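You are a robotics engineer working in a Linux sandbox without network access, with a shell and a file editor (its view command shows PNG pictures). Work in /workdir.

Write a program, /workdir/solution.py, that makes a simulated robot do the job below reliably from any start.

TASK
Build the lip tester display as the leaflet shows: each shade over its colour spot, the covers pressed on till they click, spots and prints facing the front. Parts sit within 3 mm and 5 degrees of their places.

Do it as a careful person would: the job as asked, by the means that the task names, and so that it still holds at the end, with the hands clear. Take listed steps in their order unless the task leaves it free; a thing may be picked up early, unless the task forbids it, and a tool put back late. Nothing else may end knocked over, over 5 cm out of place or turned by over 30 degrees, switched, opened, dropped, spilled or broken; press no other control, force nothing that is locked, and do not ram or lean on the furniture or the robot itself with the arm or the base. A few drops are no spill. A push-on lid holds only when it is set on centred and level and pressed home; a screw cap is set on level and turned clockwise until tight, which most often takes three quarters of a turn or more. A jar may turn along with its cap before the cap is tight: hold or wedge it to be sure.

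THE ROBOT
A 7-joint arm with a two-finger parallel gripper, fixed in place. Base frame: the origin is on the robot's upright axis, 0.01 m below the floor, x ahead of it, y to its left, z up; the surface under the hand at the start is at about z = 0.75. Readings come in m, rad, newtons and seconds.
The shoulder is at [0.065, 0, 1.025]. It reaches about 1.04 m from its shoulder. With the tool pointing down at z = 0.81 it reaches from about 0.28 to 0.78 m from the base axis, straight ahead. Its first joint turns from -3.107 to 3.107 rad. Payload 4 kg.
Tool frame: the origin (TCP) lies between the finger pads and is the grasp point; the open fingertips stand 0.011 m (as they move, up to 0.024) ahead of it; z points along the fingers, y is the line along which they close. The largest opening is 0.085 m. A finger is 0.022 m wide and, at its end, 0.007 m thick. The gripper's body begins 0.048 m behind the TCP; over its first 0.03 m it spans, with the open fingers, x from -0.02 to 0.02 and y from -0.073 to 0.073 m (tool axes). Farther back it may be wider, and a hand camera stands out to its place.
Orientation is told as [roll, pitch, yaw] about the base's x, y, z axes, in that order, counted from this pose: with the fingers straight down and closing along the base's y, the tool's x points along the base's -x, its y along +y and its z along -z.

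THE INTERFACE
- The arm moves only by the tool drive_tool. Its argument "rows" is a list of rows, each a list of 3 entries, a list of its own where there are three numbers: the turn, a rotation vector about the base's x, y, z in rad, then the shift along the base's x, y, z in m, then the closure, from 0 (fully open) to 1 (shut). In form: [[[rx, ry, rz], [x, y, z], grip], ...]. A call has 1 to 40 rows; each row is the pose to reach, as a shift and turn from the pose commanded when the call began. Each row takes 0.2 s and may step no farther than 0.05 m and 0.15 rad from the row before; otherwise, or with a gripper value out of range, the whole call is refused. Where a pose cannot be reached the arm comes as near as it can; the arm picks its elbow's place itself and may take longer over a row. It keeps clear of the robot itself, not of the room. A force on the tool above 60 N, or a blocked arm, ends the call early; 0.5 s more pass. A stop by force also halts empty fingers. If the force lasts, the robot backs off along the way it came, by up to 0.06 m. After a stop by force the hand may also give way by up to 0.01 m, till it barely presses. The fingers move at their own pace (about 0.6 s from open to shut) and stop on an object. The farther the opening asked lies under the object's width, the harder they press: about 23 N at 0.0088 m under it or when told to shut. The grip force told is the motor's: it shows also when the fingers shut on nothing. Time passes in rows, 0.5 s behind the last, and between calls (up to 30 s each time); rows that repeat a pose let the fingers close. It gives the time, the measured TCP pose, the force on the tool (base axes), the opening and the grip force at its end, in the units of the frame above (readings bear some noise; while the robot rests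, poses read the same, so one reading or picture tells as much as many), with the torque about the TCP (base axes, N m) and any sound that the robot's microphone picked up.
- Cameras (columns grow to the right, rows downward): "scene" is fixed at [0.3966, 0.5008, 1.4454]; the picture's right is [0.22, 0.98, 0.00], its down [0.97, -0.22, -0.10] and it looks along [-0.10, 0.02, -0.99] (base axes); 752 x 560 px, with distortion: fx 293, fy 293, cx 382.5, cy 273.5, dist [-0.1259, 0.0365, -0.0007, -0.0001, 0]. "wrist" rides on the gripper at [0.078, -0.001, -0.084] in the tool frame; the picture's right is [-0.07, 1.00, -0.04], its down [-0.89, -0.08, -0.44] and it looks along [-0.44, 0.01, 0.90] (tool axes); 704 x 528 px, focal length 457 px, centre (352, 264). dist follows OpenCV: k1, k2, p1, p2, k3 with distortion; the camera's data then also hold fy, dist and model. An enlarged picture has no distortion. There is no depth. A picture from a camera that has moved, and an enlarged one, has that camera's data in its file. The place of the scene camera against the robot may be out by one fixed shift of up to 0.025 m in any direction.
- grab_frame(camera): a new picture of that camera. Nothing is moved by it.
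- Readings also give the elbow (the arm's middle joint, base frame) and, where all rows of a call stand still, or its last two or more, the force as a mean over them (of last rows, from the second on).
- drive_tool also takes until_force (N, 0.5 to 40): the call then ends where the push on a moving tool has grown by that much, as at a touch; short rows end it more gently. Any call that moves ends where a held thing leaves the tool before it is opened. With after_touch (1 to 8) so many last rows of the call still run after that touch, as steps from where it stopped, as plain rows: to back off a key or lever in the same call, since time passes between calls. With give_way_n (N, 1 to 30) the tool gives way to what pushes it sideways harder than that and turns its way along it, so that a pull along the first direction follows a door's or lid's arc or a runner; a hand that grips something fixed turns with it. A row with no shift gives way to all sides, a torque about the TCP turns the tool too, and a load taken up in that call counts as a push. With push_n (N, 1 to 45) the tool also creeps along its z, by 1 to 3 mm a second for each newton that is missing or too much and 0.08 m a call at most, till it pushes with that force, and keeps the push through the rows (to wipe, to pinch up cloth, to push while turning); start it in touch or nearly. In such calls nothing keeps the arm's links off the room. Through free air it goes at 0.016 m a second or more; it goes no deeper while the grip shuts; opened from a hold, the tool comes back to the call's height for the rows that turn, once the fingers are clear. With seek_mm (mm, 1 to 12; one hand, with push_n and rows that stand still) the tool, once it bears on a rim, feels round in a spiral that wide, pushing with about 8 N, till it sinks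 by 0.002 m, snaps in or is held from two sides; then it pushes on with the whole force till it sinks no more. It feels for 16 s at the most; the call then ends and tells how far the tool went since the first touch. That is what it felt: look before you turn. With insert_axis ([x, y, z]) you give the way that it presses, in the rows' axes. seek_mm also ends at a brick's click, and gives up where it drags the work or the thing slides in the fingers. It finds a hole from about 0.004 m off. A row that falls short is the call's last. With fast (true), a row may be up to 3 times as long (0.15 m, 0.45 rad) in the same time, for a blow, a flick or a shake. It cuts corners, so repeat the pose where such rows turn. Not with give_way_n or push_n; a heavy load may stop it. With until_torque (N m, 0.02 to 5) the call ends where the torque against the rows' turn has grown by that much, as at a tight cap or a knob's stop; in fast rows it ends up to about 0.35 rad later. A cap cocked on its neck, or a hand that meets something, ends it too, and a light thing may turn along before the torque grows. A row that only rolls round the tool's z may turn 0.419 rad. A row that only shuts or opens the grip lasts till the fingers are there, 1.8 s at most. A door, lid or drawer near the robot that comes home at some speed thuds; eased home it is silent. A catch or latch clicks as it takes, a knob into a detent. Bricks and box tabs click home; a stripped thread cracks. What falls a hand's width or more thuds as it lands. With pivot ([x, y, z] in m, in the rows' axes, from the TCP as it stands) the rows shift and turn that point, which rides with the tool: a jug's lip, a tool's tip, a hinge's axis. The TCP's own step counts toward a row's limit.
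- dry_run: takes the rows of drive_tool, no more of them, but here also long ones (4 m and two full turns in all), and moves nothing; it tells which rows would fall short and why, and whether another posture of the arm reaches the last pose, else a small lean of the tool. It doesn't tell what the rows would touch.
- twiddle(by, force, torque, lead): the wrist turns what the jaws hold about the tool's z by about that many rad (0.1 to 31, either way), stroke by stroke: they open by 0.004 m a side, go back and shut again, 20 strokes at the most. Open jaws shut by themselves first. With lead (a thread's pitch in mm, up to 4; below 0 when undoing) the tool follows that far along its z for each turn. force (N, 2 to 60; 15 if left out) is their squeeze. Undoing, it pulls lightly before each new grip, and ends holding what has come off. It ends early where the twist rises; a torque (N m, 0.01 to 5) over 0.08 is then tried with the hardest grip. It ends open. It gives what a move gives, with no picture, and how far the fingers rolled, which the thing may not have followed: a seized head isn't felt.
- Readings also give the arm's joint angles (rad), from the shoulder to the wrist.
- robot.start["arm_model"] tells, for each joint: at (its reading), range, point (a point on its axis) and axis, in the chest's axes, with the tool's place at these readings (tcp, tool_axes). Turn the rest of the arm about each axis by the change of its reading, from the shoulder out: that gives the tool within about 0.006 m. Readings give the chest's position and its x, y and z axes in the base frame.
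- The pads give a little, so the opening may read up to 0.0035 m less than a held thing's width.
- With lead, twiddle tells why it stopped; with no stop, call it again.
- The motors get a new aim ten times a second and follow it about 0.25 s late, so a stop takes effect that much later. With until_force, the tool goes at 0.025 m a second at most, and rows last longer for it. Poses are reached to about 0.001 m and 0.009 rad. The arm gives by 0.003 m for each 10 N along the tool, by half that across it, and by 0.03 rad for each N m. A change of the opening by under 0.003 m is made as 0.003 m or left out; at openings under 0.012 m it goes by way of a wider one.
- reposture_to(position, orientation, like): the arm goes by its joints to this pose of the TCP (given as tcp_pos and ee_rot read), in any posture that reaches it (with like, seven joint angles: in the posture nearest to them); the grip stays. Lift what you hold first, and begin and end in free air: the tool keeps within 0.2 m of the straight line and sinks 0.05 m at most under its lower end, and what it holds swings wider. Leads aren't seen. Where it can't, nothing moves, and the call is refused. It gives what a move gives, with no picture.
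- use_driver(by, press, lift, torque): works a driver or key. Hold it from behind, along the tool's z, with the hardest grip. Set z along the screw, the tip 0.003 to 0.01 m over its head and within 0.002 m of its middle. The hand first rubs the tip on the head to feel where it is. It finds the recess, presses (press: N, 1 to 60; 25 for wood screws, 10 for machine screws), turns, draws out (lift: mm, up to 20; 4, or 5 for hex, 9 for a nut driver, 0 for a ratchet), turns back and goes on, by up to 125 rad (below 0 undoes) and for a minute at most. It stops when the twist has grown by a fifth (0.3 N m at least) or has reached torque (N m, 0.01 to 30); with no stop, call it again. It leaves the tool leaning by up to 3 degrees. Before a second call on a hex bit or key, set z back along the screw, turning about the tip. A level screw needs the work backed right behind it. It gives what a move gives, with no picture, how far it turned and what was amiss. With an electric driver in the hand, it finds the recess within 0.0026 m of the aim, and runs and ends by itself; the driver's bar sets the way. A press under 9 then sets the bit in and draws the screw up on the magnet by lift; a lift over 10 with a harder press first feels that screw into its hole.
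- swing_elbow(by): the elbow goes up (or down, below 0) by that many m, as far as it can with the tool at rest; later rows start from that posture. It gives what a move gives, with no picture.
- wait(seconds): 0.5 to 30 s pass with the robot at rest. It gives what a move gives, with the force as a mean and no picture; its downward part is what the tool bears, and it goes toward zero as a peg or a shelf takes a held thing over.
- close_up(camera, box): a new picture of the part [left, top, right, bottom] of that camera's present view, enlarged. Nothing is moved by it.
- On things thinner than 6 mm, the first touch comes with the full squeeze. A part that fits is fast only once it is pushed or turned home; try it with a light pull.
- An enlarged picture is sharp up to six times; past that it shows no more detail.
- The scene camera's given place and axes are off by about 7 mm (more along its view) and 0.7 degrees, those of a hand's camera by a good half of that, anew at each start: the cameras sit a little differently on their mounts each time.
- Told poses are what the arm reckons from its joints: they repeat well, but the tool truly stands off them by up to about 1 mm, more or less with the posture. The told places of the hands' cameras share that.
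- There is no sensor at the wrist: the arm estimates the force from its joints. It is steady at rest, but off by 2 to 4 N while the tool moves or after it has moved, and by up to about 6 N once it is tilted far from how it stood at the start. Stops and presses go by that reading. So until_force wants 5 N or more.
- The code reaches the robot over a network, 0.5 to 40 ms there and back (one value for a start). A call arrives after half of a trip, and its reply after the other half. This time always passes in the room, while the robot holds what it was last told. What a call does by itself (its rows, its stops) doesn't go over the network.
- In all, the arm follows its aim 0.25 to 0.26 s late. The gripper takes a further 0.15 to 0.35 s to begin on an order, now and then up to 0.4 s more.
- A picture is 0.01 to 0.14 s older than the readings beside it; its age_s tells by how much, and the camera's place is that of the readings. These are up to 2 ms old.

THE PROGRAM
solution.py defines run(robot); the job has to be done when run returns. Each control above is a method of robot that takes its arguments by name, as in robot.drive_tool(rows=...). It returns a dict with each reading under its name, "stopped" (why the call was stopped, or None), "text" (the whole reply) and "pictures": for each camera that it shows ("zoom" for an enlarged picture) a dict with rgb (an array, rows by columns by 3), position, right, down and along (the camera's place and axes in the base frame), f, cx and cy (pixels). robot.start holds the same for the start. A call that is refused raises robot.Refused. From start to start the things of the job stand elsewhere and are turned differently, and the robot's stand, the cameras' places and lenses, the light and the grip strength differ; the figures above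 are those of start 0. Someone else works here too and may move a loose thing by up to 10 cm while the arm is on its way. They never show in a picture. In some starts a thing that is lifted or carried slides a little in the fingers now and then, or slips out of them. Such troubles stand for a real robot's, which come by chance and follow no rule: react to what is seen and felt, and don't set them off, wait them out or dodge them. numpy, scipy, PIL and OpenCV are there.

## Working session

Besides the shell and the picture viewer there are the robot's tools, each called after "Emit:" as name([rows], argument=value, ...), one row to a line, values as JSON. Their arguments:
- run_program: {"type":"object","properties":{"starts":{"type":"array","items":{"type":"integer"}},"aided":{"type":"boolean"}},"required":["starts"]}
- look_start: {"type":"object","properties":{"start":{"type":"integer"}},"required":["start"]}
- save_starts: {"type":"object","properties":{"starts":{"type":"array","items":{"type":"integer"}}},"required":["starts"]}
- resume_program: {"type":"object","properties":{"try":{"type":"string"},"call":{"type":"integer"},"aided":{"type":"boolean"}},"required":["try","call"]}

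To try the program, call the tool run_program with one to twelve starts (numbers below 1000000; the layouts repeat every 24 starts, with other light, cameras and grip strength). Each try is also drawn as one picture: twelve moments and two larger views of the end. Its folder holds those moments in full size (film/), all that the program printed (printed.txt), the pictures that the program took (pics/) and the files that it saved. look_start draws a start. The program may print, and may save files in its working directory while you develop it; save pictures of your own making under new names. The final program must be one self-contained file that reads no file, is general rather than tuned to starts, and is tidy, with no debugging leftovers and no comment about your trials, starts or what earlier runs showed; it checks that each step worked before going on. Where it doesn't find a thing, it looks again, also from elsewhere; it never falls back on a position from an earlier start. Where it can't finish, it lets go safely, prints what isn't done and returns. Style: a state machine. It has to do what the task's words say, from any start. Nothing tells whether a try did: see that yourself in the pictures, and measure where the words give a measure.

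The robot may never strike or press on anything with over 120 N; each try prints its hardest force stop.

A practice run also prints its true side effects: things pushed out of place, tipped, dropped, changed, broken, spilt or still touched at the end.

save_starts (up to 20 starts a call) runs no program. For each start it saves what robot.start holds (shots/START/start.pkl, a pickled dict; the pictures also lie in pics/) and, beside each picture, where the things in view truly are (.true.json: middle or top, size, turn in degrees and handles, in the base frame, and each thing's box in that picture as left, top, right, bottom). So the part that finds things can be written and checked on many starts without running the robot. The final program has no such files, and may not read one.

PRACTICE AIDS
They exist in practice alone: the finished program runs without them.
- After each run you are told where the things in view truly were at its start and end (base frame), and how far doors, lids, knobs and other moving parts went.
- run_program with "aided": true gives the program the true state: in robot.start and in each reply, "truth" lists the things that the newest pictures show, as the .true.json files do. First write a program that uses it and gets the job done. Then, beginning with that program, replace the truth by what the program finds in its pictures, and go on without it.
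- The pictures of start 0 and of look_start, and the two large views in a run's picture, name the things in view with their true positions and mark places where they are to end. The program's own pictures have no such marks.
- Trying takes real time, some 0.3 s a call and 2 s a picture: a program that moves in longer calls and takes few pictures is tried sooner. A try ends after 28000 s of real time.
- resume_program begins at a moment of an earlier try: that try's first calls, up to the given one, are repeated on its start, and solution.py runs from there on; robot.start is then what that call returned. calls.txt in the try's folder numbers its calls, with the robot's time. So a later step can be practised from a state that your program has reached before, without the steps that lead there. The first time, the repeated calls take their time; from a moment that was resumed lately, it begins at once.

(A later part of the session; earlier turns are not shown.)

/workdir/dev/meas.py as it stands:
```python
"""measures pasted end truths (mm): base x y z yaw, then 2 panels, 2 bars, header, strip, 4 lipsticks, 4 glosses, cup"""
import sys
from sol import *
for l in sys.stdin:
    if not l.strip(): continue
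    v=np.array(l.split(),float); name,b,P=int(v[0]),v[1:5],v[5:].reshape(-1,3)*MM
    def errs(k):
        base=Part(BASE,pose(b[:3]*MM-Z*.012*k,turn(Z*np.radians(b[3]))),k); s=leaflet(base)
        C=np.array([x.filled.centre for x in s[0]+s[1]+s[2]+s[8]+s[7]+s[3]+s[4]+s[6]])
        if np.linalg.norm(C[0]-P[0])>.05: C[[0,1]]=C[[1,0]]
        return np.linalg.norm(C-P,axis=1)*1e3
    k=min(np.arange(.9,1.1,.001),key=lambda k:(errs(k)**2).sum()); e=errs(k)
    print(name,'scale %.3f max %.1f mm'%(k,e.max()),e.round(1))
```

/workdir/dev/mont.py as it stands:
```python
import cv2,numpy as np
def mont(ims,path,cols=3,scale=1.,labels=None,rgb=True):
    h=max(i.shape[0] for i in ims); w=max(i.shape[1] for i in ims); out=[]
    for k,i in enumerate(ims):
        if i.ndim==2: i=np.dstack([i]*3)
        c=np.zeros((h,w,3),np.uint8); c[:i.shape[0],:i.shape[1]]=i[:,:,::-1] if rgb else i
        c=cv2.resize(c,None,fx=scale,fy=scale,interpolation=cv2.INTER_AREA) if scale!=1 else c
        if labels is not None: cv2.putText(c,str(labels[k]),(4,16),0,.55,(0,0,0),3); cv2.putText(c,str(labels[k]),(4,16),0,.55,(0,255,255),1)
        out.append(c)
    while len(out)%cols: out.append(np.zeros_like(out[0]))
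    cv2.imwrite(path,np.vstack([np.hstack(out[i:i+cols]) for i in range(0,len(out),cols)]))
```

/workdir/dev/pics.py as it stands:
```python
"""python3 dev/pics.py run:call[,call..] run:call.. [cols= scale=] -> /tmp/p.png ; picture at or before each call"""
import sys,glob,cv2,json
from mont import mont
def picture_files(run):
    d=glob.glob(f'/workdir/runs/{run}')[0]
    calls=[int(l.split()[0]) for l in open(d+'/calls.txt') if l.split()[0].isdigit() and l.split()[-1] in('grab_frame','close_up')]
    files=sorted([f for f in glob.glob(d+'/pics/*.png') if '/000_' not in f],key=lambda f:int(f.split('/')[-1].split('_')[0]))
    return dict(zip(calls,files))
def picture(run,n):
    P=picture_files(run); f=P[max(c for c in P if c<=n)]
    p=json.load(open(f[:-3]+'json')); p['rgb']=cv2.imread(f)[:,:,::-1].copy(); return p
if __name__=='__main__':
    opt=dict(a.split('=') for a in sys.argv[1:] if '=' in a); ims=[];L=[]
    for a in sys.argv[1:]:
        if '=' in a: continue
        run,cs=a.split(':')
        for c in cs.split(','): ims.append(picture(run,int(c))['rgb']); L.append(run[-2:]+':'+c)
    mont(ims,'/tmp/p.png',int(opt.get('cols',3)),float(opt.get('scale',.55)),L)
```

```bash
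cd /workdir && grep -a VERDICT runs/*/log.txt | cut -c1-260 | grep -a "lipstick\[" | tail -40; grep -a -c VERDICT runs/*/log.txt | grep -v ":0" | wc -l; grep -n "VERDICT" -B25 dev/debug_tail.py | head -70
```

```text
runs/034_start105/log.txt: 542  932 NOTE VERDICT ['lipstick[ 1.1  2.5 -0.6] y0 t0', 'lipstick[ 0.8  2.1 -0.6] y0 t0', 'lipstick[ 1.8  2.  -0.6] y0 t0', 'lipstick[ 1.4  1.7 -0.6] y0 t0', 'price strip[-1.4  1.4  0.2] y0 t3']
runs/034_start108/log.txt: 589 1004 NOTE VERDICT ['lipstick[ 2.1 -0.3  0.7] y0 t0']
runs/039_start109/log.txt: 892 1553 NOTE VERDICT ['lipstick[ 1.6  1.9 -0. ] y0 t0', 'lipstick[ 1.9  2.  -0. ] y0 t0', 'lip gloss[ 2.4  0.8 -0.3] y0 t0']
runs/039_start110/log.txt: 674 1259 NOTE VERDICT ['lipstick[-1.3  2.9 -0.1] y0 t0', 'lipstick[-1.2  2.1 -0.1] y0 t0', 'lipstick[-41.6   2.1  -0.1] y0 t0', 'price strip[-1.   0.5 -0.1] y0 t3']
runs/039_start112/log.txt: 660 1180 NOTE VERDICT ['lipstick[1.8 1.6 0.8] y0 t0', 'lipstick[1.4 1.8 0.8] y0 t0', 'price strip[ 0.2 -0.4  0.9] y0 t3']
runs/039_start113/log.txt: 397  742 NOTE VERDICT ['side panel[  47.1 -231.8   -2.3] y-25 t0', 'side panel[ -99.  -247.3   -2.3] y155 t0', 'lipstick bar[207.4 -95.8 -41.7] y-101 t0', 'gloss bar[ 123.8 -265.3  -79.4] y89 t0', 'lipstick[216.7  42.1 -46.5] y0 t0',
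runs/039_start117/log.txt: 416  739 NOTE VERDICT ['gloss bar[-151.1  170.1  -84.7] y-80 t0', 'lipstick[-87.8 -39.9 -50.1] y0 t0', 'lipstick[-128.1  -39.9  -50.1] y0 t0', 'lipstick[-168.4  -39.9  -50.1] y0 t0', 'lipstick[-208.8  -39.9  -50.1] y0 t0', 'lip gloss
runs/041_start109/log.txt: 784 1402 NOTE VERDICT ['lipstick[ 1.6  1.9 -0. ] y0 t0', 'lipstick[ 1.9  2.  -0. ] y0 t0', 'lip gloss[ 2.4  0.8 -0.3] y0 t0', 'wand cup[-265.8   27.1   -8.1] y0 t0', 'price strip[ 46.9 296.   -3.3] y-103 t0', 'header card[118.2 139.5
runs/043_start113/log.txt:1159 2111 NOTE VERDICT ['lipstick[-1.7  1.4 -0.5] y0 t0']
runs/043_start49/log.txt: 722 1249 NOTE VERDICT ['lipstick[-1.7  1.5 -0. ] y0 t0', 'lipstick[-2.2  1.  -0. ] y0 t0', 'price strip[ 0.5 -0.4  0.8] y0 t3']
runs/043_start54/log.txt: 466  731 NOTE VERDICT ['side panel[-80.5  32.  -47.8] y11 t90', 'lipstick bar[ 154.2 -259.6  -44.4] y-83 t0', 'gloss bar[  46.8 -273.6  -84.7] y116 t0', 'lipstick[-157.   100.9  -49.1] y0 t0', 'lipstick[ 45.6 209.7 -49.1] y0 t0', 'lip
runs/043_start57/log.txt:1009 1776 NOTE VERDICT ['lipstick bar[-0.4 -0.5  5.5] y-2 t4', 'lipstick[-2.2  1.   2.4] y0 t4', 'lipstick[-3.1 -0.2  4.4] y0 t4', 'lipstick[36.8 -2.8  9.4] y0 t4', 'lipstick[-2.7 -2.8  9.4] y0 t4']
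runs/043_start67/log.txt:1198 2170 NOTE VERDICT ['lipstick[113.9  -1.7  -0.2] y0 t0', 'lipstick[76.3 -1.7 -0.2] y0 t0', 'lipstick[38.8 -1.7 -0.2] y0 t0', 'lip gloss[114.6  -1.9  -0.6] y0 t0', 'lip gloss[77.1 -1.9 -0.6] y0 t0', 'lip gloss[39.5 -1.9 -0.6] y0 t0'
runs/043_start69/log.txt: 826 1434 NOTE VERDICT ['lipstick[ 1.5  1.9 -0.1] y0 t0', 'lipstick[ 1.3  1.9 -0.1] y0 t0', 'lipstick[ 2.   2.6 -0.1] y0 t0', 'lipstick[ 1.9  2.7 -0.1] y0 t0']
runs/044_start140/log.txt: 404  759 NOTE VERDICT ['side panel[ -88.3 -196.4   -2.5] y-58 t4', 'side panel[-259.  -209.2    9.5] y119 t34', 'lipstick bar[  61.3 -304.2  -42.9] y-108 t0', 'gloss bar[ -34.  -340.1  -81.9] y62 t0', 'lipstick[-106.9  129.1  -47.7] 
runs/044_start142/log.txt: 881 1641 NOTE VERDICT ['lipstick[0.5 2.3 0.3] y0 t0']
runs/044_start143/log.txt: 262  508 NOTE VERDICT ['side panel[220.4 226.8  -1.9] y131 t0', 'side panel[ 18.8 226.8  -1.9] y131 t0', 'lipstick bar[287.1 201.6 -46.5] y32 t0', 'gloss bar[-32.2 310.2 -88.9] y-126 t0', 'lipstick[-149.9   69.6  -51.8] y0 t0', 'lips
runs/044_start144/log.txt: 841 1514 NOTE VERDICT ['lipstick[41.2 -1.1  0.1] y0 t0', 'price strip[-1.2  0.5  0.3] y0 t3']
runs/044_start146/log.txt: 378  711 NOTE VERDICT ['side panel[ 374.6 -127.7   13.6] y87 t22', 'side panel[ 175.5 -127.7   13.6] y87 t22', 'lipstick bar[297.6 102.8 -46. ] y175 t0', 'gloss bar[267.6 -25.2 -87.9] y172 t0', 'lipstick[ 72.7 147.2 -50.9] y0 t0', 'l
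runs/045_start140/log.txt: 377  811 NOTE VERDICT ['side panel[184.5  -0.3   0.5] y0 t0', 'lipstick bar[  61.3 -304.2  -42.9] y-108 t0', 'gloss bar[ -34.  -340.1  -81.9] y62 t0', 'lipstick[-106.9  129.1  -47.7] y0 t0', 'lipstick[159.7 -19.2 -47.7] y0 t0', 'lips
runs/045_start146/log.txt: 695 1188 NOTE VERDICT ['lipstick[ 0.4 -2.2  0.1] y0 t0', 'lip gloss[ 1.9 -1.3  0.6] y0 t0', 'price strip[ 0.1 -1.   0.3] y0 t3']
runs/045_start148/log.txt: 431  767 NOTE VERDICT ['gloss bar[  2.6 211.4 -81.5] y-108 t0', 'lipstick[-113.1 -167.5  -47.4] y0 t0', 'lipstick[186.6 -63.  -47.4] y0 t0', 'lipstick[155.2  38.  -47.4] y0 t0', 'lipstick[116.4  38.  -47.4] y0 t0', 'lip gloss[  70.2 
runs/045_start54/log.txt: 301  537 NOTE VERDICT ['side panel[ -25.8 -275.    -1.8] y35 t0', 'side panel[-217.5 -275.    -1.8] y35 t0', 'lipstick bar[ 154.2 -259.6  -44.4] y-83 t0', 'gloss bar[  46.8 -273.6  -84.7] y116 t0', 'lipstick[-142.2   88.7  -49.1] y0 t
runs/047_start200/log.txt: 678 1191 NOTE VERDICT ['lipstick[-1.7  2.5 -0. ] y0 t0', 'price strip[ 0.7 -0.5 -0.2] y0 t3']
runs/047_start204/log.txt: 581  992 NOTE VERDICT ['lipstick[1.9 1.3 0.7] y0 t0', 'lipstick[ 2.1 -0.3  0.7] y0 t0']
runs/047_start205/log.txt: 483  827 NOTE VERDICT ['lipstick[ 1.6  1.9 -0. ] y0 t0', 'lipstick[ 1.9  2.  -0. ] y0 t0', 'lipstick[ 2.   1.4 -0. ] y0 t0', 'lip gloss[ 2.3  1.4 -0.3] y0 t0']
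runs/047_start208/log.txt: 537  924 NOTE VERDICT ['lipstick bar[1.2 2.1 0.5] y0 t0', 'lipstick[1.7 1.9 0.8] y0 t0', 'lipstick[2.2 1.4 0.8] y0 t0', 'lipstick[1.8 1.6 0.8] y0 t0', 'lipstick[1.4 1.8 0.8] y0 t0']
runs/047_start210/log.txt: 582  989 NOTE VERDICT ['lipstick bar[-0.6  2.5 -0.5] y0 t0', 'lipstick[-0.9  2.9 -0.6] y0 t0', 'lipstick[-0.8  2.3 -0.6] y0 t0', 'lipstick[-0.5  2.6 -0.6] y0 t0', 'lip gloss[-0.4  2.3 -0.2] y0 t0', 'price strip[ 0.2  0.6 -0.8] y0 t3'
runs/048_start213/log.txt: 751 1194 NOTE VERDICT ['lipstick[ 2.4  0.4 -0.1] y0 t0', 'lipstick[ 2.2  0.5 -0.1] y0 t0']
runs/048_start214/log.txt: 766 1276 NOTE VERDICT ['lipstick[0.5 2.3 0.3] y0 t0']
runs/049_start200/log.txt: 559  942 NOTE VERDICT ['lipstick[-0.3  2.8 -0. ] y0 t0', 'wand cup[-61.1 235.6  -8.7] y0 t0', 'price strip[-206.2   85.5   -3.2] y5 t0', 'header card[-260.    68.4   -3.5] y-175 t0']
runs/054_start320/log.txt: 890 1631 NOTE VERDICT ['lipstick[-1.1  2.2 -0. ] y0 t0', 'lipstick[-0.8  2.3 -0. ] y0 t0', 'lipstick[-0.3  2.8 -0. ] y0 t0', 'header card[-237.7  -81.3  -86.5] y179 t90']
runs/055_start320/log.txt: 578  978 NOTE VERDICT ['lipstick[ 0.3  2.4 -0. ] y0 t0', 'lipstick[ 0.6  2.5 -0. ] y0 t0', 'lipstick[ 1.9  2.4 -0. ] y0 t0', 'wand cup[-61.1 235.6  -8.7] y0 t0', 'price strip[-206.2   85.5   -3.2] y5 t0', 'header card[-260.    68.4  
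runs/056_start320/log.txt: 873 1688 NOTE VERDICT ['lipstick[-1.1  2.2 -0. ] y0 t0', 'lipstick[-0.8  2.3 -0. ] y0 t0', 'lipstick[-0.3  2.8 -0. ] y0 t0', 'price strip[-0.1  0.  -0.2] y0 t3']
runs/057_start320/log.txt: 738 1357 NOTE VERDICT ['lipstick[-1.1  2.2 -0. ] y0 t0', 'lipstick[-0.8  2.3 -0. ] y0 t0', 'lipstick[-0.3  2.8 -0. ] y0 t0', 'price strip[-0.1  0.  -0.2] y0 t3']
runs/058_start320/log.txt: 750 1384 NOTE VERDICT ['lipstick[-1.1  2.2 -0. ] y0 t0', 'lipstick[-0.8  2.3 -0. ] y0 t0', 'lipstick[-0.3  2.8 -0. ] y0 t0', 'price strip[-0.1  0.  -0.2] y0 t3', 'header card[ 9.7 -2.7  8.5] y0 t7']
runs/059_start320/log.txt: 758 1386 NOTE VERDICT ['lipstick[-1.1  2.2 -0. ] y0 t0', 'lipstick[-0.8  2.3 -0. ] y0 t0', 'lipstick[-0.3  2.8 -0. ] y0 t0', 'price strip[-0.1  0.  -0.2] y0 t3', 'header card[-3.5 -0.5  2.5] y0 t2']
runs/060_start320/log.txt:1133 2195 NOTE VERDICT ['lipstick[-1.1  2.2 -0. ] y0 t0', 'lipstick[-0.8  2.3 -0. ] y0 t0', 'lipstick[-0.3  2.8 -0. ] y0 t0']
runs/061_start320/log.txt: 773 1414 NOTE VERDICT ['lipstick[-1.1  2.2 -0. ] y0 t0', 'lipstick[-0.8  2.3 -0. ] y0 t0', 'lipstick[-0.3  2.8 -0. ] y0 t0', 'price strip[-0.1  0.  -0.2] y0 t3', 'header card[-5.7 -0.1  3.5] y0 t3']
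runs/062_start320/log.txt:1093 2130 NOTE VERDICT ['lipstick[-1.1  2.2 -0. ] y0 t0', 'lipstick[-0.8  2.3 -0. ] y0 t0', 'lipstick[-0.3  2.8 -0. ] y0 t0', 'price strip[-0.1  0.  -0.2] y0 t3']
92
74-    r = _pair(a, b)
75-    if len(a) == 4: LOG('NOTE' * int(r[1] < .5), 'clear %.2f' % r[1])
76-    return r
77-_white = whiteness
78-def whiteness(*a):
79-    r = _white(*a); LOG('NOTE' * int(abs(r) < .15), 'white %.2f' % r); return r
80-_choose = Job.choose
81-def choose(s):
82-    sc = s.scene; ix = lambda p: sc.parts.index(p) if p in sc.parts else None
83-    _S.setdefault('states', {})[_S['n']] = dict(parts=[(p.kind.name, p.frame, p.colour, ix(p.holder)) for p in sc.parts], clutter=[(c.frame, c.half, c.round) for c in sc.clutter],
84-        vacant=list(sc.vacant), floor=sc.floor, scale=sc.scale, mount=s.scout.mount.copy(), seats=[ix(x.part) for x in s.seats], homes={ix(h): f for h, f in s.homes.items()}, opening=s.arm.opening, tool=s.arm.frame)
85-    pickle.dump(_S['states'], open('states.pkl', 'wb'))
86-    return _choose(s)
87-Job.choose = choose
88-def _verdict(robot):
89-    T = robot.grab_frame(camera='scene').get('truth')
90-    if not T: return
91-    b = [t for t in T if t['name'] == 'display base'][0]; k = max(b['size']) / 0.230
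92-    base = Part(BASE, pose(np.array(b['centre']) - Z * 0.012 * k, turn(Z * np.radians(b['yaw']))), k); out = []
93-    for seat in itertools.chain(*leaflet(base)):
94-        p = seat.filled; C = [t for t in T if t['name'] == _NAMES.get(p.kind.name, p.kind.name)]
95-        if not C: continue
96-        t = min(C, key=lambda t: np.linalg.norm(t['centre'] - p.centre)); e = (t['centre'] - p.centre) @ base.frame[:3, :3] * 1e3
97-        yaw = 0 if p.kind.tubes else np.degrees(wrap(np.radians(t['yaw'] - b['yaw'])))
98-        if (np.linalg.norm(e) > 2.2 or abs(yaw) > 2 or t['tilt'] > 1) and not (p.kind is COVER and np.linalg.norm(e) > 20): out.append('%s%s y%.0f t%d' % (p.kind.name, e, yaw, t['tilt']))
99:    LOG('NOTE VERDICT', out or 'all within 2.2 mm')
```

Emit:
run_program(starts=[338,339,340,341,342,343])

```text
start 338: the program ran to its end; ended at 898 s after 540 calls; force stops 0; side effects: none; picture: runs/065_start338/film.png
truly, at the start (base frame, m): display base middle [0.438, 0.402, 0.745], turned 130.0 degrees; stepped side panel middle [0.37, 0.704, 0.784], turned -143.0 degrees; stepped side panel middle [0.337, 0.679, 0.784], turned -143.0 degrees; lipstick bar middle [0.18, 0.574, 0.742], turned -55.0 degrees; gloss bar middle [0.26, 0.602, 0.742], turned -58.0 degrees; header card middle [0.401, 0.727, 0.843], turned 127.0 degrees; price strip middle [0.306, 0.656, 0.758], turned -53.0 degrees; matt lipstick middle [0.331, 0.325, 0.768], turned -28.0 degrees; matt lipstick middle [0.549, 0.086, 0.768], turned -179.0 degrees; matt lipstick middle [0.713, 0.18, 0.768], turned 35.0 degrees; matt lipstick middle [0.552, 0.532, 0.768], turned -44.0 degrees; sealed lip gloss middle [0.644, 0.309, 0.781], turned -78.0 degrees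; sealed lip gloss middle [0.708, 0.248, 0.781], turned -167.0 degrees; sealed lip gloss middle [0.612, 0.339, 0.781], turned -42.0 degrees; sealed lip gloss middle [0.676, 0.278, 0.781], turned 93.0 degrees; wand cup middle [0.561, 0.488, 0.766], turned -77.0 degrees
truly, at the end (base frame, m): display base middle [0.438, 0.402, 0.745], turned 130.0 degrees; stepped side panel middle [0.494, 0.319, 0.787], turned 130.0 degrees; stepped side panel middle [0.366, 0.473, 0.787], turned 130.0 degrees; lipstick bar middle [0.45, 0.413, 0.788], turned 130.0 degrees; gloss bar middle [0.413, 0.381, 0.83], turned 130.0 degrees; header card middle [0.385, 0.357, 0.846], turned 130.0 degrees; price strip middle [0.515, 0.411, 0.761], turned 130.0 degrees; matt lipstick middle [0.491, 0.366, 0.819], turned -68.0 degrees; matt lipstick middle [0.464, 0.398, 0.819], turned 177.0 degrees; matt lipstick middle [0.437, 0.43, 0.819], turned 119.0 degrees; matt lipstick middle [0.41, 0.462, 0.819], turned -83.0 degrees; sealed lip gloss middle [0.454, 0.333, 0.869], turned -23.0 degrees; sealed lip gloss middle [0.427, 0.365, 0.869], turned -97.0 degrees; sealed lip gloss middle [0.4, 0.397, 0.869], turned 35.0 degrees; sealed lip gloss middle [0.373, 0.429, 0.869], turned 133.0 degrees; wand cup middle [0.44, 0.489, 0.774], turned 39.0 degrees
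The display is built.

start 339: the program ran to its end; ended at 893 s after 522 calls; force stops 0; side effects: none; picture: runs/065_start339/film.png
truly, at the start (base frame, m): display base middle [0.609, 0.066, 0.744], turned 108.0 degrees; stepped side panel middle [0.625, 0.304, 0.779], turned -179.0 degrees; stepped side panel middle [0.588, 0.303, 0.779], turned -179.0 degrees; lipstick bar middle [0.471, 0.357, 0.741], turned 87.0 degrees; gloss bar middle [0.329, 0.363, 0.741], turned -97.0 degrees; header card middle [0.66, 0.305, 0.833], turned 91.0 degrees; price strip middle [0.552, 0.302, 0.755], turned -89.0 degrees; matt lipstick middle [0.353, -0.12, 0.765], turned -126.0 degrees; matt lipstick middle [0.392, 0.106, 0.765], turned -20.0 degrees; matt lipstick middle [0.383, -0.186, 0.765], turned 44.0 degrees; matt lipstick middle [0.442, 0.132, 0.765], turned -178.0 degrees; sealed lip gloss middle [0.554, -0.25, 0.776], turned -146.0 degrees; sealed lip gloss middle [0.577, -0.173, 0.776], turned -94.0 degrees; sealed lip gloss middle [0.565, -0.211, 0.776], turned 155.0 degrees; sealed lip gloss middle [0.588, -0.134, 0.776], turned -168.0 degrees; wand cup middle [0.667, -0.199, 0.763], turned -91.0 degrees
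truly, at the end (base frame, m): display base middle [0.609, 0.066, 0.744], turned 108.0 degrees; stepped side panel middle [0.572, 0.149, 0.782], turned 108.0 degrees; stepped side panel middle [0.629, -0.023, 0.782], turned 108.0 degrees; lipstick bar middle [0.623, 0.07, 0.783], turned 108.0 degrees; gloss bar middle [0.581, 0.056, 0.821], turned 109.0 degrees; header card middle [0.549, 0.046, 0.836], turned 108.0 degrees; price strip middle [0.677, 0.048, 0.758], turned 108.0 degrees; matt lipstick middle [0.641, 0.015, 0.811], turned -108.0 degrees; matt lipstick middle [0.629, 0.051, 0.811], turned 14.0 degrees; matt lipstick middle [0.616, 0.087, 0.811], turned 123.0 degrees; matt lipstick middle [0.605, 0.124, 0.811], turned 110.0 degrees; sealed lip gloss middle [0.6, 0.001, 0.856], turned -85.0 degrees; sealed lip gloss middle [0.587, 0.038, 0.856], turned -60.0 degrees; sealed lip gloss middle [0.576, 0.074, 0.856], turned 145.0 degrees; sealed lip gloss middle [0.563, 0.109, 0.856], turned -179.0 degrees; wand cup middle [0.641, 0.139, 0.77], turned -59.0 degrees
carry: the cover slipped out of the fingers
The display is built.

start 340: the program ran to its end; ended at 939 s after 567 calls; force stops 0; side effects: none; picture: runs/065_start340/film.png
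truly, at the start (base frame, m): display base middle [0.307, 0.462, 0.758], turned 52.0 degrees; stepped side panel middle [0.222, 0.733, 0.794], turned 56.0 degrees; stepped side panel middle [0.201, 0.702, 0.794], turned -124.0 degrees; lipstick bar middle [0.087, 0.53, 0.755], turned 140.0 degrees; gloss bar middle [0.118, 0.613, 0.755], turned -56.0 degrees; header card middle [0.242, 0.763, 0.848], turned 146.0 degrees; price strip middle [0.181, 0.672, 0.77], turned -34.0 degrees; matt lipstick middle [0.516, 0.139, 0.779], turned 1.0 degrees; matt lipstick middle [0.396, 0.614, 0.779], turned -134.0 degrees; matt lipstick middle [0.471, 0.546, 0.779], turned -112.0 degrees; matt lipstick middle [0.345, 0.215, 0.779], turned 34.0 degrees; sealed lip gloss middle [0.469, 0.373, 0.791], turned 36.0 degrees; sealed lip gloss middle [0.429, 0.382, 0.791], turned 160.0 degrees; sealed lip gloss middle [0.509, 0.364, 0.791], turned 52.0 degrees; sealed lip gloss middle [0.548, 0.354, 0.791], turned -56.0 degrees; wand cup middle [0.689, 0.392, 0.777], turned -139.0 degrees
truly, at the end (base frame, m): display base middle [0.307, 0.462, 0.758], turned 52.0 degrees; stepped side panel middle [0.243, 0.396, 0.797], turned 52.0 degrees; stepped side panel middle [0.357, 0.54, 0.797], turned 52.0 degrees; lipstick bar middle [0.319, 0.454, 0.798], turned 52.0 degrees; gloss bar middle [0.284, 0.481, 0.837], turned 51.0 degrees; header card middle [0.257, 0.502, 0.851], turned 52.0 degrees; price strip middle [0.329, 0.394, 0.773], turned 52.0 degrees; matt lipstick middle [0.284, 0.408, 0.827], turned 99.0 degrees; matt lipstick middle [0.307, 0.439, 0.827], turned -82.0 degrees; matt lipstick middle [0.332, 0.469, 0.827], turned -59.0 degrees; matt lipstick middle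 [0.356, 0.5, 0.827], turned 130.0 degrees; sealed lip gloss middle [0.248, 0.436, 0.873], turned 57.0 degrees; sealed lip gloss middle [0.272, 0.467, 0.873], turned -163.0 degrees; sealed lip gloss middle [0.297, 0.497, 0.873], turned 88.0 degrees; sealed lip gloss middle [0.32, 0.527, 0.873], turned -19.0 degrees; wand cup middle [0.387, 0.477, 0.785], turned -32.0 degrees
approach: the cover is not where it was
The display is built.

start 341: the program ran to its end; ended at 970 s after 580 calls; force stops 0; side effects: none; picture: runs/065_start341/film.png
truly, at the start (base frame, m): display base middle [0.334, 0.566, 0.749], turned -134.0 degrees; stepped side panel middle [0.217, 0.789, 0.785], turned -133.0 degrees; stepped side panel middle [0.191, 0.762, 0.785], turned -133.0 degrees; lipstick bar middle [0.129, 0.651, 0.746], turned 158.0 degrees; gloss bar middle [0.043, 0.583, 0.746], turned 155.0 degrees; header card middle [0.242, 0.815, 0.839], turned 137.0 degrees; price strip middle [0.167, 0.736, 0.761], turned -43.0 degrees; matt lipstick middle [0.437, 0.336, 0.77], turned 112.0 degrees; matt lipstick middle [0.381, 0.31, 0.77], turned 148.0 degrees; matt lipstick middle [0.399, 0.258, 0.77], turned 136.0 degrees; matt lipstick middle [0.569, 0.541, 0.77], turned -102.0 degrees; sealed lip gloss middle [0.584, 0.436, 0.782], turned 44.0 degrees; sealed lip gloss middle [0.53, 0.497, 0.782], turned 69.0 degrees; sealed lip gloss middle [0.557, 0.467, 0.782], turned 87.0 degrees; sealed lip gloss middle [0.503, 0.527, 0.782], turned -42.0 degrees; wand cup middle [0.271, 0.369, 0.768], turned 28.0 degrees
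truly, at the end (base frame, m): display base middle [0.334, 0.566, 0.749], turned -134.0 degrees; stepped side panel middle [0.277, 0.494, 0.788], turned -134.0 degrees; stepped side panel middle [0.405, 0.626, 0.788], turned -134.0 degrees; lipstick bar middle [0.324, 0.577, 0.789], turned -134.0 degrees; gloss bar middle [0.356, 0.546, 0.827], turned -134.0 degrees; header card middle [0.381, 0.522, 0.842], turned -134.0 degrees; price strip middle [0.319, 0.635, 0.764], turned -134.0 degrees; matt lipstick middle [0.364, 0.619, 0.817], turned -162.0 degrees; matt lipstick middle [0.337, 0.591, 0.817], turned -164.0 degrees; matt lipstick middle [0.31, 0.564, 0.817], turned -163.0 degrees; matt lipstick middle [0.283, 0.536, 0.817], turned -169.0 degrees; sealed lip gloss middle [0.397, 0.588, 0.863], turned 15.0 degrees; sealed lip gloss middle [0.37, 0.561, 0.863], turned 40.0 degrees; sealed lip gloss middle [0.343, 0.533, 0.863], turned 106.0 degrees; sealed lip gloss middle [0.316, 0.505, 0.863], turned -27.0 degrees; wand cup middle [0.255, 0.56, 0.776], turned 104.0 degrees
The display is built.

start 342: the program ran to its end; ended at 1012 s after 598 calls; force stops 0; side effects: none; picture: runs/065_start342/film.png
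truly, at the start (base frame, m): display base middle [0.496, 0.337, 0.761], turned -179.0 degrees; stepped side panel middle [0.613, 0.604, 0.799], turned -144.0 degrees; stepped side panel middle [0.581, 0.58, 0.799], turned 36.0 degrees; lipstick bar middle [0.337, 0.609, 0.758], turned 98.0 degrees; gloss bar middle [0.445, 0.578, 0.758], turned -63.0 degrees; header card middle [0.643, 0.626, 0.855], turned 126.0 degrees; price strip middle [0.551, 0.558, 0.774], turned -54.0 degrees; matt lipstick middle [0.474, 0.142, 0.783], turned 170.0 degrees; matt lipstick middle [0.7, 0.267, 0.783], turned 147.0 degrees; matt lipstick middle [0.712, 0.216, 0.783], turned -178.0 degrees; matt lipstick middle [0.523, -0.012, 0.783], turned -7.0 degrees; sealed lip gloss middle [0.715, 0.088, 0.796], turned -1.0 degrees; sealed lip gloss middle [0.726, 0.047, 0.796], turned -142.0 degrees; sealed lip gloss middle [0.704, 0.129, 0.796], turned -135.0 degrees; sealed lip gloss middle [0.737, 0.006, 0.796], turned 30.0 degrees; wand cup middle [0.567, 0.195, 0.781], turned -4.0 degrees
truly, at the end (base frame, m): display base middle [0.496, 0.337, 0.761], turned -179.0 degrees; stepped side panel middle [0.592, 0.329, 0.802], turned -179.0 degrees; stepped side panel middle [0.401, 0.327, 0.802], turned -179.0 degrees; lipstick bar middle [0.497, 0.353, 0.803], turned -179.0 degrees; gloss bar middle [0.497, 0.305, 0.843], turned -179.0 degrees; header card middle [0.497, 0.27, 0.858], turned -179.0 degrees; price strip middle [0.536, 0.399, 0.777], turned -179.0 degrees; matt lipstick middle [0.558, 0.354, 0.833], turned -138.0 degrees; matt lipstick middle [0.517, 0.354, 0.833], turned 108.0 degrees; matt lipstick middle [0.477, 0.353, 0.833], turned 102.0 degrees; matt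 lipstick middle [0.437, 0.353, 0.833], turned 113.0 degrees; sealed lip gloss middle [0.558, 0.307, 0.88], turned 61.0 degrees; sealed lip gloss middle [0.517, 0.305, 0.88], turned -81.0 degrees; sealed lip gloss middle [0.477, 0.305, 0.88], turned -116.0 degrees; sealed lip gloss middle [0.437, 0.304, 0.88], turned 79.0 degrees; wand cup middle [0.433, 0.393, 0.789], turned 59.0 degrees
pick: the fingers met something on their way to the lipstick bar
pick: the lipstick slipped out of the fingers
pick: the price strip slipped out of the fingers
The display is built.

start 343: the program ran to its end; ended at 860 s after 492 calls; force stops 0; side effects: none; picture: runs/065_start343/film.png
truly, at the start (base frame, m): display base middle [0.415, 0.444, 0.751], turned -50.0 degrees; stepped side panel middle [0.31, 0.686, 0.791], turned -152.0 degrees; stepped side panel middle [0.274, 0.666, 0.791], turned -152.0 degrees; lipstick bar middle [0.164, 0.442, 0.748], turned -63.0 degrees; gloss bar middle [0.186, 0.586, 0.748], turned 133.0 degrees; header card middle [0.345, 0.705, 0.851], turned 118.0 degrees; price strip middle [0.239, 0.648, 0.764], turned -62.0 degrees; matt lipstick middle [0.537, 0.477, 0.774], turned 72.0 degrees; matt lipstick middle [0.406, 0.248, 0.774], turned -23.0 degrees; matt lipstick middle [0.407, 0.096, 0.774], turned 14.0 degrees; matt lipstick middle [0.323, 0.294, 0.774], turned 52.0 degrees; sealed lip gloss middle [0.555, 0.3, 0.788], turned -132.0 degrees; sealed lip gloss middle [0.583, 0.265, 0.788], turned 99.0 degrees; sealed lip gloss middle [0.639, 0.194, 0.788], turned -58.0 degrees; sealed lip gloss middle [0.611, 0.229, 0.788], turned -76.0 degrees; wand cup middle [0.674, 0.245, 0.772], turned 97.0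 degrees
truly, at the end (base frame, m): display base middle [0.415, 0.444, 0.751], turned -50.0 degrees; stepped side panel middle [0.488, 0.373, 0.794], turned -50.0 degrees; stepped side panel middle [0.357, 0.529, 0.794], turned -50.0 degrees; lipstick bar middle [0.403, 0.435, 0.795], turned -50.0 degrees; gloss bar middle [0.44, 0.466, 0.838], turned -50.0 degrees; header card middle [0.469, 0.489, 0.854], turned -50.0 degrees; price strip middle [0.337, 0.435, 0.767], turned -50.0 degrees; matt lipstick middle [0.362, 0.485, 0.827], turned 83.0 degrees; matt lipstick middle [0.389, 0.451, 0.827], turned 2.0 degrees; matt lipstick middle [0.416, 0.419, 0.827], turned 143.0 degrees; matt lipstick middle [0.443, 0.386, 0.827], turned 34.0 degrees; sealed lip gloss middle [0.399, 0.516, 0.878], turned -117.0 degrees; sealed lip gloss middle [0.427, 0.484, 0.878], turned -176.0 degrees; sealed lip gloss middle [0.454, 0.45, 0.878], turned 22.0 degrees; sealed lip gloss middle [0.482, 0.417, 0.878], turned -17.0 degrees; wand cup middle [0.413, 0.355, 0.781], turned 114.0 degrees
The display is built.
```

```bash
cd /workdir/dev && cat > /tmp/n.txt <<'E'
338 438 402 745 130 494 319 787 366 473 787 450 413 788 413 381 830 385 357 846 515 411 761 491 366 819 464 398 819 437 430 819 410 462 819 454 333 869 427 365 869 400 397 869 373 429 869 440 489 774
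339 609 66 744 108 572 149 782 629 -23 782 623 70 783 581 56 821 549 46 836 677 48 758 641 15 811 629 51 811 616 87 811 605 124 811 600 1 856 587 38 856 576 74 856 563 109 856 641 139 770
340 307 462 758 52 243 396 797 357 540 797 319 454 798 284 481 837 257 502 851 329 394 773 284 408 827 307 439 827 332 469 827 356 500 827 248 436 873 272 467 873 297 497 873 320 527 873 387 477 785
341 334 566 749 -134 277 494 788 405 626 788 324 577 789 356 546 827 381 522 842 319 635 764 364 619 817 337 591 817 310 564 817 283 536 817 397 588 863 370 561 863 343 533 863 316 505 863 255 560 776
342 496 337 761 -179 592 329 802 401 327 802 497 353 803 497 305 843 497 270 858 536 399 777 558 354 833 517 354 833 477 353 833 437 353 833 558 307 880 517 305 880 477 305 880 437 304 880 433 393 789
343 415 444 751 -50 488 373 794 357 529 794 403 435 795 440 466 838 469 489 854 337 435 767 362 485 827 389 451 827 416 419 827 443 386 827 399 516 878 427 484 878 454 450 878 482 417 878 413 355 781
E
cat /tmp/n.txt >> ends.txt; python3 meas.py < /tmp/n.txt; python3 pics.py 065_start338:9999 065_start339:9999 065_start340:9999 065_start341:9999 065_start342:9999 065_start343:9999 cols=3 scale=0.85; head -c 600 $(ls ../shots/*/pics/*.true.json | head -1)
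```

```text
338 scale 1.051 max 2.2 mm [0.6 1.4 0.9 0.5 1.  0.6 2.2 2.  1.8 1.6 1.  1.  0.9 0.9 0.4]
339 scale 0.952 max 2.3 mm [0.4 1.2 0.6 0.9 0.9 0.6 1.3 1.4 1.7 0.7 2.3 0.9 1.6 2.1 0.8]
340 scale 0.974 max 2.3 mm [1.2 1.3 1.1 1.2 1.5 1.3 1.8 1.5 1.7 1.8 1.7 1.9 2.3 1.2 0.8]
341 scale 0.966 max 2.4 mm [1.1 1.1 1.1 1.2 1.1 1.  1.3 1.  1.8 1.7 1.7 2.4 2.1 1.9 0.9]
342 scale 1.012 max 2.8 mm [1.2 2.3 1.6 0.5 0.8 1.4 1.9 1.9 2.  2.8 1.1 0.5 0.7 1.2 1.6]
343 scale 1.075 max 2.1 mm [1.1 0.8 1.4 1.  1.8 0.6 2.1 0.9 1.9 2.1 1.  1.8 1.1 0.9 0.6]
{"time_s": 0.0, "things": [{"name": "display base", "centre": [0.51, 0.435, 0.762], "size": [0.241, 0.162, 0.025], "yaw": 121.0, "tilt": 0, "foot_top_z": [0.75, 0.775], "box": [305, 307, 437, 435]}, {"name": "stepped side panel", "centre": [0.404, 0.658, 0.801], "size": [0.008, 0.094, 0.092], "yaw": -145.0, "tilt": 0, "foot_top_z": [0.755, 0.847], "box": [443, 285, 476, 321]}, {"name": "stepped side panel", "centre": [0.37, 0.635, 0.801], "size": [0.008, 0.094, 0.092], "yaw": -145.0, "tilt": 0, "foot_top_z": [0.755, 0.847], "box": [429, 273, 462, 308]}, {"name": "lipstick bar", "centre": [0.25
```

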